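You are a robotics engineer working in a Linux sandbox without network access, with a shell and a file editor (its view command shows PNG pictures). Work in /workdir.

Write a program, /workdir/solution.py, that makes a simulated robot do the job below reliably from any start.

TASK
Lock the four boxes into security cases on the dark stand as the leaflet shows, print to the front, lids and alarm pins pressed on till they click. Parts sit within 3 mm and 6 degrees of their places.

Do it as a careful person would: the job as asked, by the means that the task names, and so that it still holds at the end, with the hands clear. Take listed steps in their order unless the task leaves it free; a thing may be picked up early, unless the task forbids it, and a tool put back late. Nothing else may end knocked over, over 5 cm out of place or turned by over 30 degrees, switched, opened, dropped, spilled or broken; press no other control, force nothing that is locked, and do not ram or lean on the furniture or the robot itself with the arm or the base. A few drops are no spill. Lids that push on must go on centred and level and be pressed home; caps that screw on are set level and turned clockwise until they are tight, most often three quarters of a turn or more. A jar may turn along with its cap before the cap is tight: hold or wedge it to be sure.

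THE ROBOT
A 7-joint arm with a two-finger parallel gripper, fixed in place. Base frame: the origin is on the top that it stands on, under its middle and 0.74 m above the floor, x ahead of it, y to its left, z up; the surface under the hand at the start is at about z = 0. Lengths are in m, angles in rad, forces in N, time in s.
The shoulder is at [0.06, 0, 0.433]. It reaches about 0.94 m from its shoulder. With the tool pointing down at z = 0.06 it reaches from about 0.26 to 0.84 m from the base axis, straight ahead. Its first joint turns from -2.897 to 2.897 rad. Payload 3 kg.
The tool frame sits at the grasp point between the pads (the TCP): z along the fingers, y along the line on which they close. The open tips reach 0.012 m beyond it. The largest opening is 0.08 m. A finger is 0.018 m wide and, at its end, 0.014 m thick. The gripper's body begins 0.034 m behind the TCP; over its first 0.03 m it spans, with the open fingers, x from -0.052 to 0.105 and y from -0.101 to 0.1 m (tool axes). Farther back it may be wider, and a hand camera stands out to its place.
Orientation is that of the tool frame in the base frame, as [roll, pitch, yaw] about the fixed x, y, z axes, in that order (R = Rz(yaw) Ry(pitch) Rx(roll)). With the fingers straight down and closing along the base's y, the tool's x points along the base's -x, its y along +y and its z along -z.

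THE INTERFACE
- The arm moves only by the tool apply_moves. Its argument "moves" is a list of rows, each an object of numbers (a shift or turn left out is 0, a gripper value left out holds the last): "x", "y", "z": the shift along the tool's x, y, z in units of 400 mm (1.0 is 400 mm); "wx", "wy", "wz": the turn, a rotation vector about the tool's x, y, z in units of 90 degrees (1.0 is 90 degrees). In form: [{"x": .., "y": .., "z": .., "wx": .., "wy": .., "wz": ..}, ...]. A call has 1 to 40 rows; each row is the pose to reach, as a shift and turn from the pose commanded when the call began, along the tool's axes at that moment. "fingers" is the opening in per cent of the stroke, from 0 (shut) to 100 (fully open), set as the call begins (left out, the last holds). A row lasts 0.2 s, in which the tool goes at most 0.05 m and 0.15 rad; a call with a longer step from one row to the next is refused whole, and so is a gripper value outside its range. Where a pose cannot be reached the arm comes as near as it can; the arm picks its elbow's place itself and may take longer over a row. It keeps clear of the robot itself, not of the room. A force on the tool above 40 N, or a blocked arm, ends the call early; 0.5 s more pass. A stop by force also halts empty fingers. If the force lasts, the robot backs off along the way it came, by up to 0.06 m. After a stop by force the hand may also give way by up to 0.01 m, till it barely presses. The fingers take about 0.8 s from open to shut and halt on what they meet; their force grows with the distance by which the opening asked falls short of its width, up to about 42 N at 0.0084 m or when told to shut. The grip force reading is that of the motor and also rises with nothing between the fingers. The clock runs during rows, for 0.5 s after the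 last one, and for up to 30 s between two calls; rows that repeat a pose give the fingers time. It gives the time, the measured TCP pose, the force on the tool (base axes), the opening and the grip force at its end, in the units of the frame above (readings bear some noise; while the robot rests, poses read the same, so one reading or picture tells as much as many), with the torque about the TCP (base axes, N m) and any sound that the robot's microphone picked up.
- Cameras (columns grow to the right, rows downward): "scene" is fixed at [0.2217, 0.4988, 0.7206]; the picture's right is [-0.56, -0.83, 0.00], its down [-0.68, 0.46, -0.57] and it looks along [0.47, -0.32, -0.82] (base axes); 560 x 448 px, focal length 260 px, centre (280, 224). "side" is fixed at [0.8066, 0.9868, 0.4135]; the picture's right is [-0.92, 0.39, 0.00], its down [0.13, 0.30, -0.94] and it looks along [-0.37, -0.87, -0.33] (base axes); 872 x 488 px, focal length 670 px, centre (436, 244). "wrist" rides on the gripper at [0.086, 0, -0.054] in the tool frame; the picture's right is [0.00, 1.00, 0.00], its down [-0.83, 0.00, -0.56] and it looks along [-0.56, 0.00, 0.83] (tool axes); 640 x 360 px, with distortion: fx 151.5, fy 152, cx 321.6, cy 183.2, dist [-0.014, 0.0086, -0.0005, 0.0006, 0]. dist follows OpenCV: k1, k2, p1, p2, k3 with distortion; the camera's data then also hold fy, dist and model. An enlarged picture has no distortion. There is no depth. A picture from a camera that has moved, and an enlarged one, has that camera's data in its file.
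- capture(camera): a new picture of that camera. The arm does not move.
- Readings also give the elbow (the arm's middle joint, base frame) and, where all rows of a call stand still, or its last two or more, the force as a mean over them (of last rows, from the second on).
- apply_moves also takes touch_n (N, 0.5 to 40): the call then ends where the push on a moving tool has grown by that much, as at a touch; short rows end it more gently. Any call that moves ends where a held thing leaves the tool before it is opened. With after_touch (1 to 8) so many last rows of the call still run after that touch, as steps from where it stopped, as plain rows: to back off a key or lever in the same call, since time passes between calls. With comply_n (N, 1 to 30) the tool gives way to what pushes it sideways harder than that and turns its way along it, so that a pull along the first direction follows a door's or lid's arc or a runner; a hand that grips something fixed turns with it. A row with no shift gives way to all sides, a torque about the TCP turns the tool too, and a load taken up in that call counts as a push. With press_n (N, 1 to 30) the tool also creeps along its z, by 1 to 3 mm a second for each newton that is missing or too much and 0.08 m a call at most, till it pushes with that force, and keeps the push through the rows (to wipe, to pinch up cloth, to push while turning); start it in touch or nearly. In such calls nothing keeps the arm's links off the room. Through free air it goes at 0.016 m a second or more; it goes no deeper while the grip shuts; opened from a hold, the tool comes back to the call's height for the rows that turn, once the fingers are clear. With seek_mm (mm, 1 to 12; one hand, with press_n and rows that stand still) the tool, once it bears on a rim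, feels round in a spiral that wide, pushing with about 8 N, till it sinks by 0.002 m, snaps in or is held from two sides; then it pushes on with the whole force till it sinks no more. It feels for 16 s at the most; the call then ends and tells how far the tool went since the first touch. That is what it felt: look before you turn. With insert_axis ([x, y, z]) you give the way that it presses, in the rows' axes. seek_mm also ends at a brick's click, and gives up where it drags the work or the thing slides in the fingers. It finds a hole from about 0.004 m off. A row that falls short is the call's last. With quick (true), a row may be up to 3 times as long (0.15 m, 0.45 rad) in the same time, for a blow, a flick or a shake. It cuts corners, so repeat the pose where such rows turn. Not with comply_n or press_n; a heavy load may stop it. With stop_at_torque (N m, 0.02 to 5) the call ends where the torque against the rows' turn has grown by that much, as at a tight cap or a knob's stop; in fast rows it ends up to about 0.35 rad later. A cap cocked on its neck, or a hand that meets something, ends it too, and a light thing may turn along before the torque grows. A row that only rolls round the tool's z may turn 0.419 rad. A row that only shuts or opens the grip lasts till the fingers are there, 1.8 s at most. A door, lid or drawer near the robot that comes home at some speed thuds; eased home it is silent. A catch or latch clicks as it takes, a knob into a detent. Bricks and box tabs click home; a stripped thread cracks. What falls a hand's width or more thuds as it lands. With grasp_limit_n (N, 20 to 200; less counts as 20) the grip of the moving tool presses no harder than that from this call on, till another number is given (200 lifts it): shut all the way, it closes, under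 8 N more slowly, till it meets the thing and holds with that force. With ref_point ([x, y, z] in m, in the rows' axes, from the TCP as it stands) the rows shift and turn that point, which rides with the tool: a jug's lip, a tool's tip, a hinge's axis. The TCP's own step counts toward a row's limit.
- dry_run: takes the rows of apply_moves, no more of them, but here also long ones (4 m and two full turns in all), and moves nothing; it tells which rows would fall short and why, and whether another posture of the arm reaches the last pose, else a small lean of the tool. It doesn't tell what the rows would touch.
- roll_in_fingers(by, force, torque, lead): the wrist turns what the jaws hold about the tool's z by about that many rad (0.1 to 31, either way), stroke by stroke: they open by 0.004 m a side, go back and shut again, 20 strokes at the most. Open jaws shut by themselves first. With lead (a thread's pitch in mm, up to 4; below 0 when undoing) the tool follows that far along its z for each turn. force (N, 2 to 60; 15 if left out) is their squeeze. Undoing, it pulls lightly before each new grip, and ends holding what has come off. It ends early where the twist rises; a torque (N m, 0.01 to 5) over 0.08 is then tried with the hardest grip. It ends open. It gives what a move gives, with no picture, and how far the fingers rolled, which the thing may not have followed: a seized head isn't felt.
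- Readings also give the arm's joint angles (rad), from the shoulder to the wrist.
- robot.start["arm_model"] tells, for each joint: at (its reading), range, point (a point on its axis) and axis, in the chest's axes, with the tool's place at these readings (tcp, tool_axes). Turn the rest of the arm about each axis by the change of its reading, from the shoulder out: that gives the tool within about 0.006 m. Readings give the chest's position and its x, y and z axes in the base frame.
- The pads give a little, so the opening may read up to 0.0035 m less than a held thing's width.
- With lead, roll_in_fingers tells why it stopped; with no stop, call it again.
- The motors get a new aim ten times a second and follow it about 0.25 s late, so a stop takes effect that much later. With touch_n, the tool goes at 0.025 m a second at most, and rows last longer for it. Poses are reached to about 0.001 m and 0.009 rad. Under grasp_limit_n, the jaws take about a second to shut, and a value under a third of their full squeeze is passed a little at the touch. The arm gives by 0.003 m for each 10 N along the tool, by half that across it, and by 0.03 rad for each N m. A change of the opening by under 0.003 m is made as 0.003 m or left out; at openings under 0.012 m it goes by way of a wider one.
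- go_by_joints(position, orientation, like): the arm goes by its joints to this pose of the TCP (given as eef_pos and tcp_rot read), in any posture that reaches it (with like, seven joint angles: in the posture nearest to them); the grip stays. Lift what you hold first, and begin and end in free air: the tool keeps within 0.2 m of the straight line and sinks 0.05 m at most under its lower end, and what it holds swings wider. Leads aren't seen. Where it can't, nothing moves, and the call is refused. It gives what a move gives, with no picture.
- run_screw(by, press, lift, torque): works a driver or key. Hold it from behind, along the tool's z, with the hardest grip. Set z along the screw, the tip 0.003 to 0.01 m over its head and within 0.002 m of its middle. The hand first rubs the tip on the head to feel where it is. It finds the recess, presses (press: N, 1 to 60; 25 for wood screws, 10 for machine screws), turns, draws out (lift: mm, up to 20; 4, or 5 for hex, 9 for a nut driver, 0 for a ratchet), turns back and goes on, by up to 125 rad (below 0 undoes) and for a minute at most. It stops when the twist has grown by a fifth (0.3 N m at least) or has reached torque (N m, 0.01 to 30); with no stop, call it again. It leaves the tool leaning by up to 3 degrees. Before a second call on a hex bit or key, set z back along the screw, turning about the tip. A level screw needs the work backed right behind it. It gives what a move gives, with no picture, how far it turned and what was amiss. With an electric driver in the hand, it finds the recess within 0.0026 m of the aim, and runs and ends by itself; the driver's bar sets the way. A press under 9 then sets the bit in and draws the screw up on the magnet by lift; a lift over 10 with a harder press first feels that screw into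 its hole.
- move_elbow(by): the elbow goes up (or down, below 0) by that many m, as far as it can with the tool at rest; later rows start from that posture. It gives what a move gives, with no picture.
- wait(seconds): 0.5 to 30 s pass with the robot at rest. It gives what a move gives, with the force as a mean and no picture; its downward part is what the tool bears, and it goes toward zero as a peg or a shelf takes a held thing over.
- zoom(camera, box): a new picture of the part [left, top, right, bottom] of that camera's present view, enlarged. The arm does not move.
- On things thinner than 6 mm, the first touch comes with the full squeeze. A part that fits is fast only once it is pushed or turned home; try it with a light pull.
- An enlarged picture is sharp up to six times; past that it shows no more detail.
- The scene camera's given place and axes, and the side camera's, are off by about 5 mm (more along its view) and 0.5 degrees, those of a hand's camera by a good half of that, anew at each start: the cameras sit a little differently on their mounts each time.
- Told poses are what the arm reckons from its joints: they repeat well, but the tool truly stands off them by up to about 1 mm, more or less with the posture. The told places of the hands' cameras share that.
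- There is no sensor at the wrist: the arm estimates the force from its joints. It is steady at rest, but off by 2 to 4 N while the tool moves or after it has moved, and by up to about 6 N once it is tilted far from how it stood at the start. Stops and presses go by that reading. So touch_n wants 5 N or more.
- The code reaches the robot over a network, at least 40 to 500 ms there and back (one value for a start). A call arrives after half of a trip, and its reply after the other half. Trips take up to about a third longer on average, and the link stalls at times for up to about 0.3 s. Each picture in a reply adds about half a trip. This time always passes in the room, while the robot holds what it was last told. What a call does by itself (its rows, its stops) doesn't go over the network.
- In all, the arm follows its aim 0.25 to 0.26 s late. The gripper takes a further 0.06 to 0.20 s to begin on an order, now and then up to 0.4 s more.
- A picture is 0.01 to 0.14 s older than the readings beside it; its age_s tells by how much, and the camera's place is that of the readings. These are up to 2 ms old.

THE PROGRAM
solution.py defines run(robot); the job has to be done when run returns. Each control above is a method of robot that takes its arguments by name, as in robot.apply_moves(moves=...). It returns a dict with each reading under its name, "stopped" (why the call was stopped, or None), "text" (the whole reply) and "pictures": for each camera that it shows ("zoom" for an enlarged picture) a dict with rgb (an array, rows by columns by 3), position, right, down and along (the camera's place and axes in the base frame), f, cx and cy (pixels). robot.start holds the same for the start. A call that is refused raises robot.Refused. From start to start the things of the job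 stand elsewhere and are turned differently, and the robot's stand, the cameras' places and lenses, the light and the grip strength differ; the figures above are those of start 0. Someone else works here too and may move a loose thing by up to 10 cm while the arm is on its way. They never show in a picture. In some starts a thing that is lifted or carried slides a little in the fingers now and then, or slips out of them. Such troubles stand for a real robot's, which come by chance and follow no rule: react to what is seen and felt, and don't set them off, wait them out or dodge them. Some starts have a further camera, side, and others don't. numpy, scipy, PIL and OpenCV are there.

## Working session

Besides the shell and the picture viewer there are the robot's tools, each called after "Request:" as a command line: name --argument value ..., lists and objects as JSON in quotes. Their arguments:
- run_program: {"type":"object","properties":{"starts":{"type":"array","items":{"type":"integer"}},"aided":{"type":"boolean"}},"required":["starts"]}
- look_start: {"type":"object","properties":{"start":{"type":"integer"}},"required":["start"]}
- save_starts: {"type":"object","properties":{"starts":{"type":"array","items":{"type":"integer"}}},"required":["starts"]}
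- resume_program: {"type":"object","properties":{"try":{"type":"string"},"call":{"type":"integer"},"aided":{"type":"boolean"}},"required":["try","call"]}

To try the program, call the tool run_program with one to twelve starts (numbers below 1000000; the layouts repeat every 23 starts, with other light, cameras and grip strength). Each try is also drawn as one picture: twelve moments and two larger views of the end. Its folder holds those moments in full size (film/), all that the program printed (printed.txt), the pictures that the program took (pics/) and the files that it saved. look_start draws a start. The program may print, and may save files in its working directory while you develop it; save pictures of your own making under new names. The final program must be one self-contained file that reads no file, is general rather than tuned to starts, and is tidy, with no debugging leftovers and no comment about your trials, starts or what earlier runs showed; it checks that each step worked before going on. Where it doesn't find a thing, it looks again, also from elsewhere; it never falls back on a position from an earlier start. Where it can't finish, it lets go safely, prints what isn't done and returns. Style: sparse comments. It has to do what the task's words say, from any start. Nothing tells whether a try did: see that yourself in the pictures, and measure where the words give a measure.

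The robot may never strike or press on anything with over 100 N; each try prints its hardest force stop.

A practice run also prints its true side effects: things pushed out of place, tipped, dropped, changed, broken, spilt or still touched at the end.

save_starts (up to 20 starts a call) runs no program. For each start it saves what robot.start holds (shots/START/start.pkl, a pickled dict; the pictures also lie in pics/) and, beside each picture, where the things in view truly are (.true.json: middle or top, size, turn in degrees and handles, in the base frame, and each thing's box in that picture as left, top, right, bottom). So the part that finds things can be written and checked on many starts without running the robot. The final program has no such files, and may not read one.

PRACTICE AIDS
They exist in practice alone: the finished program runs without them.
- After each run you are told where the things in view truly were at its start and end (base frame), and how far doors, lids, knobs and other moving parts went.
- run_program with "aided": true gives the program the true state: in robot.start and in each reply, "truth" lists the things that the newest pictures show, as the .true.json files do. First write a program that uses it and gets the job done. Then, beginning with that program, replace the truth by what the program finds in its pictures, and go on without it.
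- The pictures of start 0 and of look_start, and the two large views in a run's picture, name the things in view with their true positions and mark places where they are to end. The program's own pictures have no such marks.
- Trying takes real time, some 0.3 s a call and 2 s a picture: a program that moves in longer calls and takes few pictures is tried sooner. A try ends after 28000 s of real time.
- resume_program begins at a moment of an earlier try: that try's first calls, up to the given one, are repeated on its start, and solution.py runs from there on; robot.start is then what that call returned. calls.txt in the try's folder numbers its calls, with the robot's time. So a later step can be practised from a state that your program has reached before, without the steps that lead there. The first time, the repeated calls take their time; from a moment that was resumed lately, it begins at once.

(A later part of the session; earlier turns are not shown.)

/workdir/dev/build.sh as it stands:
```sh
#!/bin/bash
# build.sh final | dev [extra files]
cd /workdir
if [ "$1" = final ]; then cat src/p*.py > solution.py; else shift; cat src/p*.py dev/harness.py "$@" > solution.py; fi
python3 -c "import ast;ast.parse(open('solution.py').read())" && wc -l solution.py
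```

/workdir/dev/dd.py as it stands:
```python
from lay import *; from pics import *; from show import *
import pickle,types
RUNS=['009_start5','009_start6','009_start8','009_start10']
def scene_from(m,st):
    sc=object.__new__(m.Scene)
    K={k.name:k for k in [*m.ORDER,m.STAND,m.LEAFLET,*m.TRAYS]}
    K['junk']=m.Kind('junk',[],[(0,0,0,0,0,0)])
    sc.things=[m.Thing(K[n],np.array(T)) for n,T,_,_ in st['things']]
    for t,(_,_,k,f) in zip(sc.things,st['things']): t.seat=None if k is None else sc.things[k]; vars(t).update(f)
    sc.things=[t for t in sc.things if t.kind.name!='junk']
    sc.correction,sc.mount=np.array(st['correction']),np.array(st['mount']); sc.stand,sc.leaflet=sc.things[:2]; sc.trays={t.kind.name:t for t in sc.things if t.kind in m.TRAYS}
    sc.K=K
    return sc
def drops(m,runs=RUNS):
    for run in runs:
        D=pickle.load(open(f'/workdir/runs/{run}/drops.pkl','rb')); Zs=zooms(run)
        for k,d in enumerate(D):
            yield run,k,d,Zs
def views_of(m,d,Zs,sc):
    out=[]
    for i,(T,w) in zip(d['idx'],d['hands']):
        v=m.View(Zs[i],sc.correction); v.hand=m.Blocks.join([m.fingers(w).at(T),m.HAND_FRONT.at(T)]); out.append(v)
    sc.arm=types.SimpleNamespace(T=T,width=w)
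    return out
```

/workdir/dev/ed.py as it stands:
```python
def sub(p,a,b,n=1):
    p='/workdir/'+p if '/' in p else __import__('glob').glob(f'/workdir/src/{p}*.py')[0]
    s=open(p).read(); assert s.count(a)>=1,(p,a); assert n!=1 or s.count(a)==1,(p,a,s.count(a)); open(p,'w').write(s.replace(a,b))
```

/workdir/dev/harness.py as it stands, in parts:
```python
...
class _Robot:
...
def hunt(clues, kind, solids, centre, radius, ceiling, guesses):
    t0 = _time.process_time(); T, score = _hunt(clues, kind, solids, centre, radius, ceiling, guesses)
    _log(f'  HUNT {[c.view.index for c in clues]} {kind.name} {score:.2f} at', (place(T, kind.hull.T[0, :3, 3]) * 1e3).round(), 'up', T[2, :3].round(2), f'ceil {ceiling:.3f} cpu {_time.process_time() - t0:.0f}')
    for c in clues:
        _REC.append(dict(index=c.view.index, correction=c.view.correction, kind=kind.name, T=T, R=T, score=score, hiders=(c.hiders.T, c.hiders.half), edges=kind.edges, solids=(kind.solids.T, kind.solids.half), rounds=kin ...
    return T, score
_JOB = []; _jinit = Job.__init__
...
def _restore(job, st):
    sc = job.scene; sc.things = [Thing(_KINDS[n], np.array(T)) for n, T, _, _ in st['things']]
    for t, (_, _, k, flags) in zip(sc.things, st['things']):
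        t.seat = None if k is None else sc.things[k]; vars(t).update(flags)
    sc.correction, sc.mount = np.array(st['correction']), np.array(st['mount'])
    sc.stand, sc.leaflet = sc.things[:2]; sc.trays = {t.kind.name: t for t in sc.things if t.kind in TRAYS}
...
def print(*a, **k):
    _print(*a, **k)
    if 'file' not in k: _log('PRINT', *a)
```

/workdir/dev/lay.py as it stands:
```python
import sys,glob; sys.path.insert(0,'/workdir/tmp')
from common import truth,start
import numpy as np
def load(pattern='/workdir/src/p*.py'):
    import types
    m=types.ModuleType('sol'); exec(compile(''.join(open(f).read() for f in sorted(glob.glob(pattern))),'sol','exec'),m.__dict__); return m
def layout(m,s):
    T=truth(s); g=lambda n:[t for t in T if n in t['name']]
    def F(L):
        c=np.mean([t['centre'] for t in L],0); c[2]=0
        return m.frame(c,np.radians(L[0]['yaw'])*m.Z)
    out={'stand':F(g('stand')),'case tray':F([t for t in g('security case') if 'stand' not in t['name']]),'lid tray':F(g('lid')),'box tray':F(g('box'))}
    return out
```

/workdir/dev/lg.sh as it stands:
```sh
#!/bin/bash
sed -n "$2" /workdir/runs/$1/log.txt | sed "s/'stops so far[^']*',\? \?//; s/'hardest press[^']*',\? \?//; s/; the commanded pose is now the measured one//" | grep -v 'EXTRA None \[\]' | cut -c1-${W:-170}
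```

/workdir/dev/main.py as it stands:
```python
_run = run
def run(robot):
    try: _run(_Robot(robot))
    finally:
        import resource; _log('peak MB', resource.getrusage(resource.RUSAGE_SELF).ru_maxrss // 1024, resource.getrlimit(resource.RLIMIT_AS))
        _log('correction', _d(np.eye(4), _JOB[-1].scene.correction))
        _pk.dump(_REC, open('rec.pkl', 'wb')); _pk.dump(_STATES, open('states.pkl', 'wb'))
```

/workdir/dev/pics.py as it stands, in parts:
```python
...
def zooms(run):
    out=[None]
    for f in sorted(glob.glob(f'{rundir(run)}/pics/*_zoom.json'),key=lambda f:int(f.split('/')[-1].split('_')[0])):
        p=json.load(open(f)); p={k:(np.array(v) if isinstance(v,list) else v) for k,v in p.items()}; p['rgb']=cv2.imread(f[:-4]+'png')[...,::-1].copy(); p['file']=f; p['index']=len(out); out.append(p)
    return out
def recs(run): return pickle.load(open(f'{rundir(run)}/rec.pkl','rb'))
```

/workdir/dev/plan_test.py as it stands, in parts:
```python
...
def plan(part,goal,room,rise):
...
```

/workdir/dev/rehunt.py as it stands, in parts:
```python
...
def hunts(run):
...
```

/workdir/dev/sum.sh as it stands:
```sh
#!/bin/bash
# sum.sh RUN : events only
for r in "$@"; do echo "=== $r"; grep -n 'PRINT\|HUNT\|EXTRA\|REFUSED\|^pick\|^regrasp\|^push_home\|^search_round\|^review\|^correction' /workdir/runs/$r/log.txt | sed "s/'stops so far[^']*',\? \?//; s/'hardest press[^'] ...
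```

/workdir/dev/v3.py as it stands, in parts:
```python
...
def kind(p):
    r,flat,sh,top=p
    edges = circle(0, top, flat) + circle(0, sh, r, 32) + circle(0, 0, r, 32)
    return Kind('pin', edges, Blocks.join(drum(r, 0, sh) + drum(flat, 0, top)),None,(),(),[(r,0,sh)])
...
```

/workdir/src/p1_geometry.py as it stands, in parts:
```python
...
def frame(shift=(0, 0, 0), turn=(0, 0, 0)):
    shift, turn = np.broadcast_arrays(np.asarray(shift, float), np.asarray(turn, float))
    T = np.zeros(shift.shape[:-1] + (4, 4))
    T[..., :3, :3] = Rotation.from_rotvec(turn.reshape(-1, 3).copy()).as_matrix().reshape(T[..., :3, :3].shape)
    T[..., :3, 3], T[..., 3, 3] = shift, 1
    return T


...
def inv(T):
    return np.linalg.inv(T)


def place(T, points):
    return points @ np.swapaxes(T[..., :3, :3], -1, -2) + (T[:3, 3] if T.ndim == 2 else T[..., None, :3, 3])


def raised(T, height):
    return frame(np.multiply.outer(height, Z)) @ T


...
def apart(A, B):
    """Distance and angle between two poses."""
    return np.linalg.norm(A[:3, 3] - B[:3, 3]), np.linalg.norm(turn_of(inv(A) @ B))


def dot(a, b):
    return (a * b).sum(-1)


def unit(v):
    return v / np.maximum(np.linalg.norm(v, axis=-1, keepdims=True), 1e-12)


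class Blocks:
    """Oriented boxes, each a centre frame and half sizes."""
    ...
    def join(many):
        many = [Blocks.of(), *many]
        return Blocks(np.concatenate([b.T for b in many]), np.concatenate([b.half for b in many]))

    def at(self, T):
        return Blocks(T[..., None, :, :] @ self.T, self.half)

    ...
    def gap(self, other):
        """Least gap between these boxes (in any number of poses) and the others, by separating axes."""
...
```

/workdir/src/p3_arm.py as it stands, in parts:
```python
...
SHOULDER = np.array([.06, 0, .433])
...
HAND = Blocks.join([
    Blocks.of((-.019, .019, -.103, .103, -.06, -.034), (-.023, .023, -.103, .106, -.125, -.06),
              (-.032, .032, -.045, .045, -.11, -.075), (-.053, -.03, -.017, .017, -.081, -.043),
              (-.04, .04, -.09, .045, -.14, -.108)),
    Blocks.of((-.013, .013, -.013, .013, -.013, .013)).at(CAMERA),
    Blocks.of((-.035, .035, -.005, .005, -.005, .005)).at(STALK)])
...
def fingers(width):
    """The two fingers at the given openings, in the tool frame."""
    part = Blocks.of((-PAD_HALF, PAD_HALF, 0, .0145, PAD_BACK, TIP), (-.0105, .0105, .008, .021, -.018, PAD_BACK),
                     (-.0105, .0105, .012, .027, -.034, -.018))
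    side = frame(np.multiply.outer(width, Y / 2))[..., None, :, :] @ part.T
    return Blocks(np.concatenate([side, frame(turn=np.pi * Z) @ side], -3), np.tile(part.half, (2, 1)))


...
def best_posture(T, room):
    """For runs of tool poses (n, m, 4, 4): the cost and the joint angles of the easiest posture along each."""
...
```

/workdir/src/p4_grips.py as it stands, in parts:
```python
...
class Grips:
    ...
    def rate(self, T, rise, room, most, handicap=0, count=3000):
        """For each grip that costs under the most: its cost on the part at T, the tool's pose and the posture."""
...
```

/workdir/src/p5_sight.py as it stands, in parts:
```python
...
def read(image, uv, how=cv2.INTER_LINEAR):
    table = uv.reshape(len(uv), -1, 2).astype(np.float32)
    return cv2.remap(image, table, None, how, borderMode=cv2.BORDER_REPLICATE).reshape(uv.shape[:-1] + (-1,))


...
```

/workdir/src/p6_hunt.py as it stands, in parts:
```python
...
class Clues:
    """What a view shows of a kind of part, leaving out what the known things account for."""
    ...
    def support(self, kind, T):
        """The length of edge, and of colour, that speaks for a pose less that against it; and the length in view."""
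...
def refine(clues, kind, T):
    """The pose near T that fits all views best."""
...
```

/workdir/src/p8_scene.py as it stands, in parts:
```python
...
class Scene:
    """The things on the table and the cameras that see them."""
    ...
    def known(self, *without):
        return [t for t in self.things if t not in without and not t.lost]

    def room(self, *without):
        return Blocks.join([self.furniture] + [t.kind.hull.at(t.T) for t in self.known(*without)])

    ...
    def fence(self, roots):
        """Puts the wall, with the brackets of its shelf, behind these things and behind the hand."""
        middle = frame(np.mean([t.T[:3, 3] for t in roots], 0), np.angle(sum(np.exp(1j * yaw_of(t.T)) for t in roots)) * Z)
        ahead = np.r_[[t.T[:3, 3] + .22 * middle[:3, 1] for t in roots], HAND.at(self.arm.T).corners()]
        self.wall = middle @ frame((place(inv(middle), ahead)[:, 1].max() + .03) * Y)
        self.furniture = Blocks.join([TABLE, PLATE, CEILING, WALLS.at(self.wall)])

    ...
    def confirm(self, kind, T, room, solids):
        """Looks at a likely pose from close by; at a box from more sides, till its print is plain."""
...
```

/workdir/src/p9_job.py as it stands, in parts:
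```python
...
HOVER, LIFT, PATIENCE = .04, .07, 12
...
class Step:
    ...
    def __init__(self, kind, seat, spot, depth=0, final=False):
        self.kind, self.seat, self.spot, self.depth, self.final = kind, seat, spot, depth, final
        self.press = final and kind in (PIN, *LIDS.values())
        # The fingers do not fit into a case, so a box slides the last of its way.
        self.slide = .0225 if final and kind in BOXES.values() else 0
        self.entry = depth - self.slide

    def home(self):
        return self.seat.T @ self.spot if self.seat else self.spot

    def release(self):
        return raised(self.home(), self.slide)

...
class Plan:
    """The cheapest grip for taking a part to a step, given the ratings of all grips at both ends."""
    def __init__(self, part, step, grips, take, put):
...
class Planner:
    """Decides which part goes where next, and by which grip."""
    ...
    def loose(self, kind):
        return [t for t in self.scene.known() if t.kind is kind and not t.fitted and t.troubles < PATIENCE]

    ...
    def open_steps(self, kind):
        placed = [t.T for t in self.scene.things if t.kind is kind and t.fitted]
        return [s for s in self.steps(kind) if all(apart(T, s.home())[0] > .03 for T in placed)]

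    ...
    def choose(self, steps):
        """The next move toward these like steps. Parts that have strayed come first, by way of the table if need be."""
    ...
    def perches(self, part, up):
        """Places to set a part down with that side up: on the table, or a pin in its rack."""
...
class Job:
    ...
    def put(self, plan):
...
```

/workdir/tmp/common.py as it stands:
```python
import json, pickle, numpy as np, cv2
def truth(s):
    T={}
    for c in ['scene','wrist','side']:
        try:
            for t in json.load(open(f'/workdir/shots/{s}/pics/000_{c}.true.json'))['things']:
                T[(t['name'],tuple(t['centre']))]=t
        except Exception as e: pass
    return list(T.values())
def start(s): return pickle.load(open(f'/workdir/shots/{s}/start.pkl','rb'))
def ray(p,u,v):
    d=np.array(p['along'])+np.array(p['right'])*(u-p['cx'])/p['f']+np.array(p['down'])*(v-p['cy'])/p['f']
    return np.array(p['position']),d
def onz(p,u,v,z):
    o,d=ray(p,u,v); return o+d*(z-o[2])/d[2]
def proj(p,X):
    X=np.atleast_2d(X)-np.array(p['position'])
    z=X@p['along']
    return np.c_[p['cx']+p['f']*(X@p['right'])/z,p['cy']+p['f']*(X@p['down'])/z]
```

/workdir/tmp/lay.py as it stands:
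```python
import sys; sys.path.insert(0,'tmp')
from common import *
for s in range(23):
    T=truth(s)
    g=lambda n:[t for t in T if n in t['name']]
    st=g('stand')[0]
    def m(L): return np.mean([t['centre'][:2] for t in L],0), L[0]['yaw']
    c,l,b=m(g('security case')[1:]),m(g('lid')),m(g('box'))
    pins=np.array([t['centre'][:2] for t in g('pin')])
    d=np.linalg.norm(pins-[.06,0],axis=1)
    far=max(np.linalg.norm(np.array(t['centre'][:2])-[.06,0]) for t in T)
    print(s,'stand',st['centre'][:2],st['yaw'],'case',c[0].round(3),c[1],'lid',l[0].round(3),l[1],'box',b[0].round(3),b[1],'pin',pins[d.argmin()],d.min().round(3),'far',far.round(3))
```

```bash
cd /workdir/dev; python3 - <<'E'
from ed import sub
sub('p9','''        for rank, up in enumerate([*kind.rests, present][:len(kind.rests) + int(max(np.dot(kind.rests, present)) < .5)]):
''','''        for rank, up in enumerate([*kind.rests] + [present] * all(rest @ present < .5 for rest in kind.rests)):
''')
E
cat > t30.py <<'E'
"""t30.py RUN call : chain of plans from a saved state"""
from lay import *
import pickle,time,itertools
m=load(); np.set_printoptions(precision=2,suppress=True,linewidth=200)
exec(open('harness.py').read().split("_KINDS =")[1].split('_advance =')[0].join(["_KINDS =",""]),m.__dict__)
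st=pickle.load(open(f'/workdir/runs/{sys.argv[1]}/states.pkl','rb')); k=[k for k in sorted(st) if k<=int(sys.argv[2])][-1]
class J: pass
j=J(); sc=j.scene=m.Scene.__new__(m.Scene); m._restore(j,st[k])
class A: T=m.frame((.47,.1,.34),np.pi*m.Y)
sc.arm=A; sc.fence([sc.stand,*sc.trays.values()])
pl=m.Planner(sc)
for _ in range(6):
    steps=next((s for kind in m.ORDER if pl.loose(kind) and (s:=pl.open_steps(kind))),None); t0=time.time()
    p=pl.choose(steps); H=p.step.home()
    print(p.part.kind.name,'from',p.part.T[:3,3]*1e3,p.part.T[2,:3],'to',H[:3,3]*1e3,H[2,:3],'final',p.step.final,'cost',round(p.cost,2),f'{time.time()-t0:.0f}s',flush=True)
    p.part.T=H; p.part.stray=H[2,2]<.9; p.part.seat=p.step.seat
    if p.step.final: break
E
grep -n "advance after" ../runs/029_start73/log.txt | sed -n 12,18p; python3 t30.py 029_start73 236; cat t21.py
```

```text
311:== advance after call 168
334:== advance after call 185
357:== advance after call 202
369:== advance after call 209
389:== advance after call 220
418:== advance after call 232
422:== advance after call 233
"""offline: the survey's first search on the start pictures"""
import os; os.environ['OMP_NUM_THREADS']='1'; os.environ['OPENBLAS_NUM_THREADS']='1'
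import sys,time; sys.path.insert(0,'/workdir/dev')
from lay import *
m=load(); m.cv2.setNumThreads(1)
for s in map(int,sys.argv[1:]):
    st=start(s); LL=layout(m,s); t0=time.time()
    class R:
        class Refused(Exception): pass
        start=st
    sc=m.Scene(R,m.Arm(R)); sc.stand=sc.add(m.STAND,np.eye(4)); roots=[sc.stand]
    for kind in m.TRAYS:
        roots.append(tray:=sc.add(kind,np.eye(4)))
        for part,spot in kind.parts: sc.add(part,m.frame(spot),tray)
    out=[]
    for names in (('scene','wrist'),):
        views=[m.View(p) for k,p in st['pictures'].items() if k in names]
        for r in roots:
            r.T[:]=r.T; score=sc.seek(r,views,.15*m.X,.84); d,a=m.apart(r.T,LL[r.kind.name])
            out.append(f"{r.kind.name[:4]} {score:.2f}"+(' WRONG' if score>m.SURE and (d>.06 or a>.15) else ' miss' if score<m.SURE else ''))
    print(s%23,s,' | '.join(out),f'{time.time()-t0:.0f}s',flush=True)Traceback (most recent call last):
  File "/workdir/dev/t30.py", line 14, in <module>
    p=pl.choose(steps); H=p.step.home()
  File "sol", line 1503, in choose
  File "sol", line 1543, in regrasp
sol.Trouble: no grip on the wide lid
```

```bash
cd /workdir/dev; cat >> t30.py <<'E'
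E
cat > t31.py <<'E'
exec(open('t30.py').read().split('for _ in range(6)')[0])
part=[t for t in sc.things if t.stray][0]; g=pl.grips[part.kind]; room=sc.room(part)
print(part.T[:3], 'gap', part.kind.hull.at(part.T).gap(room))
c,TT,q=g.rate(part.T,m.LIFT,room,np.inf); print('take',np.isfinite(c).sum(), len(c))
tools=part.T@g.T; tilt=np.arccos(-tools[:,2,2]); ok=tilt<1.15; print('tilt ok',ok.sum())
body=m.HAND.at(tools).gap(room); tips=m.fingers(g.opening).at(tools).gap(room); print('body',(ok&(body>.003)).sum(),'tips',(ok&(body>.003)&(tips>.0008)).sum(), np.sort(tips[ok&(body>.003)])[-10:]*1e3)
cc,_=m.best_posture(m.raised(tools[:,None],np.array([0,.07])),room); print('arm',(ok&np.isfinite(cc)).sum())
E
python3 t31.py 029_start73 236; W=150 ./lg.sh 029_start73 '391,418p'
```

```text
[[-1.    0.04 -0.01  0.21]
 [ 0.04  0.99 -0.14  0.77]
 [ 0.   -0.14 -0.99  0.03]] gap -0.005108959874679259
take 0 760
tilt ok 144
body 106 tips 12 [6.35 6.35 8.1  8.1  8.5  8.5  9.17 9.17 9.18 9.18]
arm 0
review 
  #222 t514 swing [370. 481. 262.] [0.5 0.5 0.4 1.8 0.2 1.2 0.8] dq 0.01 w0.0
  see[63] stand 0.70 [ 0.3 -0.  -2.1  1.2  1.1 28.1] f432 [184.6 458.9  -2.1] -94.0
  see[63] stand 0.22 [ 1.7 -9.3 -2.3  0.7  0.4 68.8] f432 [191.3 460.1  -2.3] -101.6
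  see[64] leaflet 0.56 [ -1.3  -3.6  -0.3   0.4   0.8 -60.5] f177 [465.4 340.   -0.3] -84.7
  see[64] leaflet 0.53 [-6.6  1.4  0.1  0.  -0.7 46.7] f177 [483.1 241.7   0.1] -92.3
  see[64] leaflet 0.27 [-0.5  6.5  0.2 -0.  -0.1 24.8] f177 [455.6 324.    0.2] -86.7
  see[65] leaflet 0.58 [ -0.2  -6.2  -0.3   0.4   0.6 -46.3] f167 [462.9 338.6  -0.3] -83.9
  see[65] leaflet 0.52 [ 1.   1.8  0.1  0.  -0.3 47.5] f167 [482.8 242.2   0.1] -92.3
  see[65] leaflet 0.29 [-4.3 11.2  0.3 -0.1 -0.3 73.6] f167 [460.2 328.    0.3] -83.9
  see[66] box tray 0.65 [-0.5  0.2 -0.4 -7.2  6.1 23. ] f432 [284.1 194.9  -0.4] -89.8
  see[66] box tray 0.33 [  7.7  -9.9  -0.2   0.9   1.4 -78.6] f432 [283.3 201.3  -0.2] -85.7
  see[66] pin 0.89 [ 1.  -0.2 -0.  -0.  -0.  -0. ] f432 [179.5 270.   36.9] -89.8
  see[66] pin 0.88 [ 1.   0.1 -0.   0.   0.   0. ] f432 [179.5 220.   36.9] -89.8
  see[66] pin 0.85 [ 0.9  0.2 -0.   0.   0.  -0. ] f432 [179.4 170.1  36.9] -89.8
  see[66] pin 0.83 [ 1.   0.5 -0.  -0.   0.  -0. ] f432 [179.4 120.   36.9] -89.8
  see[67] case tray 0.71 [ 2.  -7.3 -0.9  2.4  7.8 24.3] f585 [250.4 754.1  -0.9] -90.2
  see[68] lid tray 0.67 [ 0.1  0.6  0.2 -2.7 -0.2 25.7] f554 [381.4 476.7   0.2] -98.4
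  see[68] lid tray 0.23 [  1.4 -11.2   0.2   0.5  -0.1  74.3] f554 [389.8 479.3   0.2] -105.6
  see[68] tall lid 0.74 [-0.1  0.2  0.   0.1  0.  -0.9] f554 [431.6 544.7  12. ] -98.4
  see[68] tall lid 0.77 [  0.1   0.4   0.    0.1  -0.1 -10.8] f554 [413.5 421.5  12. ] -98.3
  see[69] wide lid 0.72 [ 0.6 -0.5 -0.1  1.7  5.   0.5] f600 [214.4 773.2  27.2] 177.0
  #231 t525 swing [490. 350. 259.] [ 1.8  0.5 -1.1  2.5  0.1  0.1 -2.3] dq 0.04 w0.0
  see[70] leaflet 0.56 [  4.6   3.    1.6  -0.6   1.5 -86.3] f164 [496.5 390.4   1.6] -96.5
  see[70] leaflet 0.47 [ -3.2  -0.5  -1.2  -0.9   2.8 -68. ] f164 [493.  302.3  -1.2] -92.0
  see[70] leaflet 0.67 [ 5.8  0.1  1.   3.  -0.7 48. ] f164 [493.2 361.3   1. ] -92.2
  (review cpu 6.1)
== advance after call 232
```

```bash
cd /workdir/dev; cat rehunt.py; grep -c HUNT ../runs/*/log.txt | grep -v ':0'
```

```text
"""rehunt.py RUN [first index...]: replays the hunts of a run"""
from dd import *
import time
m=load(); np.set_printoptions(suppress=True,linewidth=200)
def hunts(run):
    R=[r for r in recs(run) if 'hunt' in r]; Zs=zooms(run); G=[]
    for r in R:
        if G and G[-1][0]['T'] is r['T']: G[-1].append(r)
        else: G.append([r])
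    for g in G:
        sc=scene_from(m,g[0]['state']); kind=sc.K[g[0]['kind']]
        views=[m.View(Zs[r['index']],r['correction'],m.Blocks(*r['hand'])) for r in g]
        yield g,sc,kind,views
if __name__=='__main__':
    ims=[]
    for g,sc,kind,views in hunts(sys.argv[1]):
        if sys.argv[2:] and str(g[0]['index']) not in sys.argv[2:]: continue
        t0=time.time(); clues=[m.Clues(v,kind,sc.known()) for v in views]
        solids=m.Blocks.join([m.TABLE,m.MOUNT]+[t.kind.solids.at(t.T) for t in sc.known()])
        T,score=m.hunt(clues,kind,solids,*(g[0]['hunt']+([],))[:4])
        f=lambda T:(str((m.place(T,kind.hull.T[0,:3,3])*1e3).round())+' up '+str(T[2,:3].round(2)))
        print([r['index'] for r in g],kind.name,f"was {g[0]['score']:.2f}",f(g[0]['T']),f'now {score:.2f}',f(T),f'gap {kind.hull.at(T).gap(solids)*1e3:.1f} cpu {time.time()-t0:.0f}',flush=True)
        ims+=[label(overlay(m,c.view,[(kind,T,c.hiders)],S=1),f"{r['index']} {score:.2f}") for c,r in zip(clues[:2],g)]
    sheet(ims[:8],'/workdir/tmp/a.png',2)
    import resource; print('MB',resource.getrusage(resource.RUSAGE_SELF).ru_maxrss//1024)
../runs/010_start0/log.txt:15
../runs/010_start2/log.txt:26
../runs/010_start3/log.txt:2
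../runs/010_start7/log.txt:6
../runs/012_start13/log.txt:2
../runs/012_start16/log.txt:2
../runs/012_start9/log.txt:4
../runs/015_start38/log.txt:2
../runs/015_start40/log.txt:2
../runs/015_start43/log.txt:2
../runs/016_start38/log.txt:2
../runs/017_start24/log.txt:26
../runs/018_start47/log.txt:2
../runs/018_start57/log.txt:2
../runs/018_start64/log.txt:3
../runs/018_start68/log.txt:6
../runs/027_start32/log.txt:2
../runs/029_start73/log.txt:4
../runs/029_start82/log.txt:4
../runs/029_start86/log.txt:56
```

```bash
cd /workdir/dev; cat > t32.py <<'E'
"""refine the confirmed poses with all views"""
from rehunt import *
for run in sys.argv[1:]:
    Zs=zooms(run); R=recs(run); first=None
    H=list(hunts(run))
    for n,(g,sc,kind,views) in enumerate(H):
        if g[0]['hunt'][1]>.1: first=views; continue
        if n+1<len(H) and H[n+1][0][0]['hunt'][1]<.1: continue
        if g[0]['score']<.5: continue
        T=g[0]['T']; clues=[m.Clues(v,kind,sc.known()) for v in first+views]
        solids=m.Blocks.join([m.TABLE,m.MOUNT]+[t.kind.solids.at(t.T) for t in sc.known()])
        T1=m.refine(clues[3:],kind,T); T2=m.refine(clues,kind,T)
        T3=m.hunt(clues,kind,solids,*g[0]['hunt'])[0]
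        nxt=[r for r in R if r['kind']==kind.name and r['index'] and r['index']>g[-1]['index'] and r.get('spread')==m.LYING and m.apart(r['R'],T)[0]<.1]
        f=lambda T:(str((m.place(T,kind.hull.T[0,:3,3])*1e3).round(1))+' tilt %.0f'%(np.arccos(min(1,np.abs(T[2,:3]).max()))*1e3)+f' gap {kind.hull.at(T).gap(solids)*1e3:.1f}')
        print(run,kind.name,g[0]['index'],'\n   was',f(T),'\n   near',f(T1),'\n   all',f(T2),'\n   hunt',f(T3),'\n   last',f(nxt[-1]['R']) if nxt else '',flush=True)
E
(python3 t32.py 029_start73 029_start82 027_start32 018_start68 > /tmp/h1.txt 2>&1 & python3 t32.py 018_start47 018_start57 018_start64 016_start38 015_start43 015_start40 > /tmp/h2.txt 2>&1; wait); cat /tmp/h1.txt /tmp/h2.txt
```

```text
029_start73 wide box 39 
   was [246.  266.7  40.1] tilt 251 gap -0.3 
   near [245.9 266.7  40.1] tilt 251 gap -0.3 
   all [245.9 266.7  40.2] tilt 250 gap -0.2 
   hunt [245.9 266.7  40.2] tilt 250 gap -0.3 
   last [246.3 266.   40.2] tilt 258 gap -0.1
029_start73 wide lid 61 
   was [213.7 772.7  20.4] tilt 144 gap -3.9 
   near [214.1 772.5  19.5] tilt 161 gap -5.1 
   all [213.9 773.   21.2] tilt 108 gap -2.8 
   hunt [214.  772.7  22.6] tilt 20 gap 0.2 
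   last [214.  773.   20.3] tilt 141 gap -4.3
029_start82 wide case 15 
   was [611.8 314.8  38.2] tilt 2 gap -0.0 
   near [611.8 314.9  38.2] tilt 2 gap -0.1 
   all [611.9 314.9  38.2] tilt 4 gap -0.1 
   hunt [611.9 314.9  38.2] tilt 4 gap -0.1 
   last 
029_start82 tall lid 66 
   was [552.4 -60.7  18.1] tilt 15 gap -1.0 
   near [552.4 -60.7  18.1] tilt 16 gap -1.0 
   all [552.3 -60.7  18.1] tilt 12 gap -1.0 
   hunt [552.3 -60.7  18.1] tilt 12 gap -1.1 
   last 
027_start32 tall box 46 
   was [ -64.9 -348.    14.6] tilt 4 gap -1.1 
   near [ -65.  -348.    14.6] tilt 5 gap -1.1 
   all [ -64.9 -348.1   14.5] tilt 4 gap -1.1 
   hunt [ -64.9 -348.1   14.5] tilt 3 gap -1.2 
   last [ -64.5 -348.7   14.7] tilt 7 gap -1.1
018_start68 tall case 32 
   was [ 731.3 -289.2   54.4] tilt 6 gap -0.4 
   near [ 731.3 -289.3   54.4] tilt 5 gap -0.4 
   all [ 731.3 -289.4   54.4] tilt 2 gap -0.3 
   hunt [ 731.3 -289.4   54.4] tilt 2 gap -0.3 
   last 
018_start68 wide box 53 
   was [ 119.4 -287.9   28.2] tilt 6 gap 0.2 
   near [ 119.4 -287.9   28.3] tilt 7 gap 0.3 
   all [ 119.3 -287.8   28.1] tilt 3 gap 0.3 
   hunt [ 119.3 -287.8   28.1] tilt 3 gap 0.2 
   last [  56.9 -250.7   41. ] tilt 205 gap -26.1
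018_start68 wide box 71 
   was [  58.3 -249.3   39.1] tilt 214 gap -0.3 
   near [  58.1 -249.1   39. ] tilt 211 gap -0.4 
   all [  58.2 -249.3   39.1] tilt 211 gap -0.3 
   hunt [  58.2 -249.8   39.1] tilt 208 gap 0.3 
   last [  56.9 -250.7   41. ] tilt 205 gap 0.6
018_start47 tall case 31 
   was [ 780.7 -288.8   53.8] tilt 8 gap -0.7 
   near [ 780.9 -288.7   53.9] tilt 5 gap -0.6 
   all [ 780.7 -288.7   54.2] tilt 3 gap -0.3 
   hunt [ 780.7 -288.8   54.2] tilt 3 gap -0.3 
   last 
018_start57 tall box 34 
   was [  94.4 -297.9   44.1] tilt 720 gap -2.5 
   near [  94.4 -297.9   44.1] tilt 728 gap -2.2 
   all [  95.7 -297.3   44.4] tilt 729 gap 0.1 
   hunt [  95.8 -297.4   44.4] tilt 729 gap 0.1 
   last [  94.2 -298.5   45.1] tilt 724 gap -0.9
018_start64 wide box 45 
   was [477.2 218.9  83.4] tilt 713 gap -0.9 
   near [477.2 218.9  83.4] tilt 714 gap -0.9 
   all [477.2 218.8  83.3] tilt 713 gap -1.0 
   hunt [477.2 218.8  83.3] tilt 712 gap -1.0 
   last [476.7 217.7  86.5] tilt 728 gap 1.1
Traceback (most recent call last):
  File "/workdir/dev/t32.py", line 4, in <module>
    Zs=zooms(run); R=recs(run); first=None
                     ~~~~^^^^^
  File "/workdir/dev/pics.py", line 8, in recs
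    def recs(run): return pickle.load(open(f'{rundir(run)}/rec.pkl','rb'))
                                      ~~~~^^^^^^^^^^^^^^^^^^^^^^^^^^^^^^^
FileNotFoundError: [Errno 2] No such file or directory: '/workdir/runs/016_start38/rec.pkl'
```

```bash
cd /workdir/dev; python3 - <<'E'
from ed import sub
sub('p6','''def hunt(clues, kind, solids, centre, radius, ceiling, guesses):
    """The likeliest pose of a part that rests on the solids, and its score from 0 to 1."""
    def judged(T):
        T = refine(clues, kind, T)
        merit, length = sum(c.support(kind, T) for c in clues)
        gap = kind.hull.at(T).gap(solids)
        return merit * np.interp(gap, (-.011, -.004, .003, .009), (0, 1, 1, .6)), T, .3 + merit / max(length, .04 * len(clues))
''','''def credit(clues, kind, T):
    """How much the views speak for a pose: as a length of edge, and as a score from 0 to 1."""
    merit, length = sum(c.support(kind, T) for c in clues)
    return merit, .3 + merit / max(length, .04 * len(clues))


def hunt(clues, kind, solids, centre, radius, ceiling, guesses):
    """The likeliest pose of a part that rests on the solids, and its score."""
    def judged(T):
        T = refine(clues, kind, T)
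        merit, score = credit(clues, kind, T)
        return merit * np.interp(kind.hull.at(T).gap(solids), (-.011, -.004, .003, .009), (0, 1, 1, .6)), T, score
''')
sub('p8','''                found.append(self.confirm(kind, T, room, solids))''','''                found.append(self.confirm(kind, T, clues, room, solids))''')
sub('p8','''    def confirm(self, kind, T, room, solids):''','''    def confirm(self, kind, T, earlier, room, solids):''')
sub('p8','''                T, score = hunt(clues, kind, solids, points.mean(0), .05, max(points[:, 2].min(), 0) + .015, [T])
''','''                T, _ = hunt(earlier + clues, kind, solids, points.mean(0), .05, max(points[:, 2].min(), 0) + .015, [T])
                _, score = credit(clues, kind, T)
''')
sub('p9','''    def __init__(self, part, step, grips, take, put):
''','''    def __init__(self, part, step, grips, take, put, skew=np.eye(4)):
''')
sub('p9','''        self.spin = inv(step.release()) @ put[1][g] @ inv(self.grip)
''','''        self.held = inv(take[1][g]) @ skew @ part.T
        self.spin = inv(step.release()) @ put[1][g] @ self.held
''')
sub('p9','''self.held, self.arm.least_width = inv(plan.grip), ''','''self.held, self.arm.least_width = plan.held, ''')
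sub('p9','''        take = grips.rate(part.T, LIFT, room, np.inf)
        options =''','''        take, skew = self.reach_for(part, room)
        options =''')
sub('p9','''            plans = [Plan(part, s, grips, take, grips.rate(s.home(), s.depth + HOVER, room, np.inf, take[0], 50)) for s in self.perches(part, up)]
''','''            plans = [Plan(part, s, grips, take, grips.rate(s.home(), s.depth + HOVER, room, np.inf, take[0], 50), skew)
                     for s in self.perches(part, up)]
''')
sub('p9','''    def regrasp(self, part, steps=(), direct=None):
''','''    def reach_for(self, part, room):
        """Rates the grips on a part. One that lies too far out is gripped askew, and turns as the fingers shut."""
        middle = part.middle()
        for angle in (0, .08, .16, .24):
            skew = frame(middle + .03 * angle * Z, angle * unit(np.cross(middle - SHOULDER, Z))) @ frame(-middle)
            take = self.grips[part.kind].rate(skew @ part.T, LIFT, room, np.inf)
            if np.isfinite(take[0]).any():
                break
        return take, skew

    def regrasp(self, part, steps=(), direct=None):
''')
E
python3 t30.py 029_start73 236
sed -i 's/^pl=m.Planner(sc)$/pl=m.Planner(sc)\nif sys.argv[3:]:\n    p=[t for t in sc.things if t.stray][0]; exec(sys.argv[3])/' t30.py
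python3 t30.py 029_start73 236 'p.T=m.frame((.214,.773,.030),3.1*m.Z)@m.frame(turn=np.pi*m.X)'
python3 t30.py 029_start73 236 'p.T=m.frame((.214,.80,.030),3.1*m.Z)@m.frame(turn=np.pi*m.X)'
python3 t30.py 029_start73 236 'p.T=m.frame((.214,.80,.023),3.1*m.Z)'
```

```text
wide lid from [214.36 773.19  27.21] [ 0.   -0.14 -0.99] to [511.31  11.95  14.  ] [ 0.  0. -1.] final False cost 1.53 10s
wide lid from [511.31  11.95  14.  ] [ 0.  0. -1.] to [-13.17 470.2   41.  ] [1. 0. 0.] final False cost 2.08 21s
wide lid from [-13.17 470.2   41.  ] [1. 0. 0.] to [423.6  -48.36   7.  ] [0. 0. 1.] final False cost 2.28 15s
wide lid from [423.6  -48.36   7.  ] [0. 0. 1.] to [141.06 406.92  78.23] [-0.  0.  1.] final True cost 0.05 1s
wide lid from [214. 773.  30.] [ 0.  0. -1.] to [-13.17 470.2   41.  ] [1. 0. 0.] final False cost 2.06 22s
wide lid from [-13.17 470.2   41.  ] [1. 0. 0.] to [423.6  -48.36   7.  ] [0. 0. 1.] final False cost 2.28 14s
wide lid from [423.6  -48.36   7.  ] [0. 0. 1.] to [141.06 406.92  78.23] [-0.  0.  1.] final True cost 0.05 1s
wide lid from [214. 800.  30.] [ 0.  0. -1.] to [-14.31 472.58  14.  ] [ 0.  0. -1.] final False cost 3.18 9s
wide lid from [-14.31 472.58  14.  ] [ 0.  0. -1.] to [424.09 -34.03  41.  ] [1. 0. 0.] final False cost 2.5 25s
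wide lid from [424.09 -34.03  41.  ] [1. 0. 0.] to [ -8.9  572.43   7.  ] [0. 0. 1.] final False cost 1.56 17s
wide lid from [ -8.9  572.43   7.  ] [0. 0. 1.] to [141.06 406.92  78.23] [-0.  0.  1.] final True cost 0.06 1s
wide lid from [214. 800.  23.] [0. 0. 1.] to [517.46  17.95   7.  ] [0. 0. 1.] final False cost 1.46 12s
wide lid from [517.46  17.95   7.  ] [0. 0. 1.] to [141.06 406.92  78.23] [-0.  0.  1.] final True cost 0.03 1s
```

```bash
cd /workdir/dev; grep -l _restore *.py; cat tests.py | head -70; cat p9probe2.py | head -40
```

```text
harness.py
t16.py
t17.py
t23.py
t24.py
t30.py
# ---- practice only: lets go of lids and pins before the press so that the fingertip push gets used
_press = Job.press; _cnt = [0]
def _p(self, tool, clicks):
    if self.held is None: return _press(self, tool, clicks)
Job.press = _p
_lower = Job.lower
def _lw(self, tool, step):
    if step.final and step.kind is PIN:
        _cnt[0] += 1; arm = self.arm
        arm.glide(raised(tool, step.entry + .004)); arm.feel(raised(tool, step.entry - (.011, .015, .02, .025)[_cnt[0] % 4]), .002, 8); return True
    return _lower(self, tool, step)
Job.lower = _lw
def run(robot):
    robot = _Robot(robot); arm = Arm(robot); arm.grip(.031)
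    room = Blocks.join([TABLE.at(frame(.14 * Z)), PLATE, Blocks.of((.2, .6, -.6, -.2, 0, .27)), CEILING])
    for tilt, flip in ((.85, 0), (.85, 1), (.5, 0)):
        z = np.array([0, np.sin(tilt), -np.cos(tilt)]); x = np.array([0, np.cos(tilt), np.sin(tilt)]) * (1 - 2 * flip)
        T = axes(x, np.cross(z, x), z, np.array([.09, -.19, .2]))
        c, q = best_posture(raised(T, np.array([0, -.1]))[None], Blocks.join([PLATE]))
        if not np.isfinite(c[0]): _print('none', tilt, flip); continue
        arm.travel(T, q[0, 0], 0, room); arm.glide(T)
        for h in (.085, .055):
            for y in (-.15, -.148, -.146, -.144, -.142, -.14, -.135):
                G = T.copy(); G[:3, 3] = .106, y, h; A = G.copy(); A[1, 3] = -.19
                rows = [dict(zip(('x', 'y', 'z', 'wx', 'wy', 'wz'), np.r_[D[:3, 3] / .4, turn_of(D) / (np.pi / 2)].tolist())) for D in inv(arm.aim) @ np.array([A, G])]
                _print(tilt, flip, h, y, 'gap', round(float(fingers(arm.width).at(G).gap(MOUNT)) * 1e3, 1), round(float(HAND.at(G).gap(MOUNT)) * 1e3, 1), robot.r.dry_run(moves=rows)['text'][:110].replace('would fall short', ''))
```

```bash
cd /workdir/dev; cat > mkresume.py <<'E'
"""mkresume.py RUN call -> dev/resume.py : goes on from the state saved at that call"""
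import pickle,sys,json,glob,numpy as np
st=pickle.load(open(f'/workdir/runs/{sys.argv[1]}/states.pkl','rb'))[int(sys.argv[2])]
p=json.load(open(sorted(glob.glob(f'/workdir/runs/{sys.argv[1]}/pics/*wrist.json'))[0]))
lens={k:p[k] for k in ('position','right','down','along','f','cx','cy')}
open('/workdir/dev/resume.py','w').write(f'''
def _survey(self):
    _restore(_JOB[-1], {st!r}); self.fence([self.stand, *self.trays.values()]); _JOB[-1].doubt = True
Scene.survey = _survey
_rinit = _Robot.__init__
def _ri(s, r):
    _rinit(s, r); s.start = dict(r.start, pictures=dict(wrist=dict({lens!r}, rgb=np.zeros((360, 640, 3), np.uint8))))
_Robot.__init__ = _ri
''')
E
python3 mkresume.py 029_start73 209; ls ../runs/029_start73/pics | head -4; sed -n 205,212p ../runs/029_start73/calls.txt | cut -c1-150; cd ..; dev/build.sh dev dev/resume.py dev/main.py
```

```text
000_scene.json
000_scene.png
000_side.json
000_side.png
205 437.4 s apply_moves
206 438.9 s apply_moves
207 440.1 s apply_moves
208 442.4 s apply_moves
209 443.3 s apply_moves
210 444.8 s apply_moves
211 447.2 s go_by_joints
212 447.4 s zoom
1976 solution.py
```

Request:
resume_program --try "029_start73" --call 209

```text
start 73: the program ran to its end; ended at 857 s after 167 calls; force stops 0; side effects: none; picture: runs/030_start73/film.png
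truly, at the start (base frame, m): security case stand middle [0.185, 0.459, 0.013], turned -94.0 degrees; tall security case middle [0.29, 0.819, 0.055], turned -90.0 degrees; face serum box middle [0.325, 0.245, 0.049], turned -90.0 degrees; tall security case middle [0.29, 0.694, 0.055], turned -90.0 degrees; face serum box middle [0.325, 0.145, 0.049], turned -90.0 degrees; wide security case middle [0.21, 0.819, 0.039], turned -90.0 degrees; whitening strips box middle [0.245, 0.245, 0.033], turned -90.0 degrees; wide security case middle [0.21, 0.694, 0.039], turned -90.0 degrees; whitening strips box middle [0.245, 0.145, 0.033], turned -90.0 degrees; short case lid middle [0.43, 0.534, 0.016], turned -98.0 degrees; alarm pin middle [0.18, 0.12, 0.03], turned -90.0 degrees; short case lid middle [0.412, 0.411, 0.016], turned -98.0 degrees; alarm pin middle [0.18, 0.17, 0.03], turned -90.0 degrees; long case lid middle [0.351, 0.546, 0.016], turned -98.0 degrees; alarm pin middle [0.18, 0.22, 0.03], turned -90.0 degrees; long case lid middle [0.333, 0.422, 0.016], turned -98.0 degrees
truly, at the end (base frame, m): security case stand middle [0.185, 0.459, 0.013], turned -94.0 degrees; tall security case middle [0.229, 0.516, 0.059], turned -94.0 degrees; face serum box middle [0.221, 0.403, 0.057], turned -94.0 degrees; tall security case middle [0.221, 0.391, 0.059], turned -94.0 degrees; face serum box middle [0.229, 0.527, 0.057], turned -94.0 degrees; wide security case middle [0.149, 0.521, 0.043], turned -94.0 degrees; whitening strips box middle [0.15, 0.533, 0.041], turned -94.0 degrees; wide security case middle [0.141, 0.396, 0.043], turned -94.0 degrees; whitening strips box middle [0.141, 0.407, 0.041], turned -95.0 degrees; short case lid middle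 [0.221, 0.391, 0.114], turned -94.0 degrees; alarm pin middle [0.228, 0.491, 0.117], turned -35.0 degrees; short case lid middle [0.229, 0.516, 0.114], turned -94.0 degrees; alarm pin middle [0.219, 0.366, 0.117], turned -34.0 degrees; long case lid middle [0.149, 0.521, 0.082], turned -94.0 degrees; alarm pin middle [0.146, 0.48, 0.084], turned 5.0 degrees; long case lid middle [0.141, 0.396, 0.082], turned -94.0 degrees
All four boxes are locked in their cases.
```

```bash
cd /workdir; N=90 dev/sum.sh 030_start73; n=$(grep -n '^regrasp' runs/030_start73/log.txt | head -1 | cut -d: -f1); W=160 dev/lg.sh 030_start73 "$n,+62p"
```

```text
=== 030_start73
3:search_round wide lid [215. 718.   0.]
16:  HUNT [1, 2, 3] wide lid 0.71 at [214. 773.  22.] up [-0.01 -0.01 -1.  ] ceil 0.045 cpu 23
19:  HUNT [1, 2, 3, 4, 5] wide lid 0.69 at [214. 773.  22.] up [-0.   -0.04 -1.  ] ceil 0.030 cpu 20
23:review 
51:regrasp wide lid direct inf
53:pick wide lid cost 2.96 ASIDE up [1. 0. 0.] at [-13. 471.  41.]
72:regrasp wide lid direct 4.110588159108914
74:pick wide lid cost 2.30 ASIDE up [0. 0. 1.] at [-16. 337.   7.]
84:  #49 go_by_joints REFUSED it found no way there; nothing moved
88:  #54 EXTRA stopped in row 7: the force on the tool changed by as much as was asked; the commanded pose now lies on the row's line, as far along as
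94:pick wide lid cost 0.20
116:pick tall lid cost 0.11
138:pick tall lid cost 0.66
161:pick pin cost 1.38
184:pick pin cost 0.82
206:pick pin cost 0.34
229:pick pin cost 0.21
252:PRINT All four boxes are locked in their cases.
254:correction [-0.3 -0.7 -2.6  1.   2.7  1.4]
regrasp wide lid direct inf
  (regrasp cpu 18.4)
pick wide lid cost 2.96 tcp [ 0. -1. -5.] x [0.89 0.04 0.46] ASIDE up [1. 0. 0.] at [-13. 471.  41.]
  #24 t557 swing [214. 771.  74.] [ 1.7  1.4 -0.4  0.9 -0.1  0.9  1.7] dq 0.02 w0.0
  #25 t558 n1 z73.7 o46  [ 0.2  0.2  0.1 -1.  -1.2  3. ] F [2. 0. 1.] w45.5
  see[14] wide lid 0.48 [-0.4  1.4  0.4  7.4  8.6 20.5] f330 [214.  772.9  28.9] 147.8
  #27 t560 n2 z64.0 o46  [-0.6 -0.3  0.3 -3.   1.7 -4.1] F [2. 1. 1.] w45.5
  #28 t562 n7 z34.1   [ 0.2 -0.5  0.5 -3.   1.7 -4.1] F [ 2. -0.  2.] w45.5 9
  #29 t564 n1 z34.1 o0  [ 0.1 -0.3  0.7 -2.9  3.7 -5.1] F [ 2. -0.  1.] w33.3
put 
  #30 t567 n6 z142.1   [-0.1 -0.1  0.5  0.7  3.4 -1.3] F [ 0.  0. -2.] w33.3
  #32 t571 swing [-15. 473. 166.] [ 1.5  0.9  0.5  1.6 -0.6  1.9 -0. ] dq 0.01 w33.1
  #33 t573 n6 z65.6   [ 0.1  0.6 -0.4  3.2  1.8 -1. ] F [1. 0. 2.] w33.1
  held[15] wide lid 0.51 [  1.6   0.1   5.7   0.  -55.1  -1.3] True
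  #35 t576 n2 z57.4   [ 0.7 -0.4 -0.3  0.2 -0.8 -1.6] F [ 2. -0.  2.] w33.1
  #36 t578 n7 z39.4   [-0.1  0.6  1.5 -0.5 -3.   0.1] F [ 2. -0.  6.] w33.1 8
  #37 t579 n1 z39.4 o46  [-0.1  0.6  0.3 -0.5 -3.   0.1] F [2. 1. 2.] w46.1
  #38 t580 n3 z79.4   [-0.1  0.2  0.1  0.2 -0.8 -3.6] F [ 1. -1. -1.] w46.1
  see[16] wide lid 0.55 [-0.6  0.9 -0.2 -4.2  1.5 -3.1] f580 [-13.9 471.6  40.4] 130.6
  (put cpu 2.9)
== advance after call 39
regrasp wide lid direct 4.110588159108914
  (regrasp cpu 20.5)
pick wide lid cost 2.30 tcp [16.  0. 17.] x [-0.66  0.    0.75] ASIDE up [0. 0. 1.] at [-16. 337.   7.]
  #40 t607 n5 z172.4   [-0.2  0.1  0.9  0.7 -1.4 -0.8] F [ 1. -0.  0.] w46.1
  #42 t613 swing [ -2. 459. 157.] [ 1.4  0.4  0.3  2.5  2.2  0.4 -2.8] dq 0.01 w46.1
  #43 t614 n3 z116.5 o46  [ 0.1 -0.1  0.5 -0.3  1.2  2. ] F [ 0. -2.  0.] w46.1
  see[17] wide lid 0.80 [-0.1  0.4 -0.8  9.   4.7 -2.8] f332 [-14.  472.1  39.7] 130.6
  #45 t616 n3 z85.6 o46  [ 0.1 -0.4  0.7  0.8  0.1  4.6] F [ 2. -2.  1.] w46.1
  #46 t618 n7 z55.6   [0.2 0.5 0.4 0.8 0.1 2.6] F [ 0. -2.  1.] w46.1 9
  #47 t619 n1 z55.6 o0  [0.3 0.4 0.5 0.8 0.1 4.6] F [ 0. -2.  1.] w33.5
put 
  #48 t621 n3 z88.6   [ 0.5 -0.2  0.6  0.  -0.5  4.6] F [ 2. -2. -2.] w33.5
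  #49 go_by_joints REFUSED it found no way there; nothing moved
  #51 t627 swing [-16. 352.  58.] [1.6 0.7 0.1 2.1 0.1 1.1 0.1] dq 0.03 w33.5
  held[18] wide lid 0.73 [-1.  -0.6  0.1  0.1 -0.1 -0.1] True
  #53 t629 n2 z40.1   [-0.1  0.5 -0.3 -1.4  3.8  3.9] F [-0.  1.  2.] w33.5
  #54 EXTRA stopped in row 7: the force on the tool changed by as much as was asked; the commanded pose now lies on the row's line, as far along as the tool got
  #54 t631 n7 z22.1  FAIL [-0.1  0.   1.6  0.5  3.   4.7] F [ 1. -1.  4.] w33.5 8
  #55 t632 n1 z23.7 o46  [ 0.   0.  -0.1 -0.   0.   0. ] F [ 1. -0.  3.] w46.4
  #56 t634 n3 z63.7   [ 0.4 -0.1 -0.3  2.   0.5 -2.8] F [ 1. -1.  0.] w46.4
  see[19] wide lid 0.73 [ 0.   1.1 -0.5 -0.   0.2 -4.3] f357 [-17.5 336.6   6.1] 85.8
== advance after call 57
pick wide lid cost 0.20 tcp [ 0.  0. 15.] x [ 0.99  0.   -0.12]
  #58 t636 n2 z81.7   [-0.1 -0.3  0.2 -0.   0.  -0. ] F [0. 0. 2.] w46.4
  #59 t640 swing [-17. 337.  92.] [ 1.4  0.4  0.2  2.7 -0.5  0.1 -2.5] dq 0.04 w46.4
  see[20] wide lid 0.74 [ 0.4  0.6 -0.3  0.1 -0.3 -0.1] f419 [-18.  337.1   5.8] 85.8
  #61 t642 n4 z40.8 o46  [ 0.2 -0.5  0.6 -3.8  1.8  0.6] F [ 2. -1.  2.] w46.4
  #62 t644 n5 z20.8   [ 0.1  0.5  0.6 -4.  -0.2  0.9] F [ 2. -2.  1.] w46.4 9
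  #63 t646 n1 z20.8 o0  [ 0.1  0.5  0.7 -4.  -0.2  0.9] F [ 2. -2.  1.] w33.3
put 
  #64 t648 n6 z128.8   [ 0.1 -0.2 -0.2 -0.  -0.7 -0.1] F [ 2. -1.  0.] w33.3
  #65 t652 swing [141. 406. 120.] [ 1.3  0.4  0.   2.7  0.1 -0.1 -0.2] dq 0.1 w32.9
  held[21] wide lid 0.59 [  1.   -0.3   8.9   2.6 -17.    1.5] True
  see[21] stand 0.61 [-0.5  0.6 -1.1 -0.5  0.5  2.4] f256 [185.2 459.4  -1.1] -93.8
  see[21] wide case 0.56 [ 0.1 -0.1 -0.1 -0.   0.2 -0.2] f256 [141.7 407.2   7. ] -94.2
  #67 t655 n2 z123.9   [-0.6  0.2  0.2  3.1  2.6  2.6] F [ 0. -0. -1.] w32.9
  #68 t657 n7 z103.9   [ 0.4 -0.2  0.2  3.1  2.6  2.6] F [ 1. -2.  0.] w32.9 8
  #69 EXTRA None ['heard: snap']
  #69 t658 n3 z95.9   [ 0.3  0.3  4.6 -0.8  4.8  1.8] F [ 0. -5. 12.] w32.9
  #70 t660 n2 z101.9   [-0.1  0.2 -0.7 -1.1  0.9  3.4] F [ 1. -1. -0.] w32.9
  #71 t660 n1 z101.9 o46  [-0.1  0.4  0.3 -1.1  0.9  3.4] F [ 1. -1.  0.] w45.9
  #72 t662 n3 z141.9   [ 0.1 -0.1  0.2  0.9  0.7  3.4] F [ 1. -0.  0.] w45.9
```

Request:
save_starts --starts '[86]'

```text
shots/86: start.pkl, pics/000_scene.true.json, pics/000_wrist.true.json, pics/000_side.true.json
```

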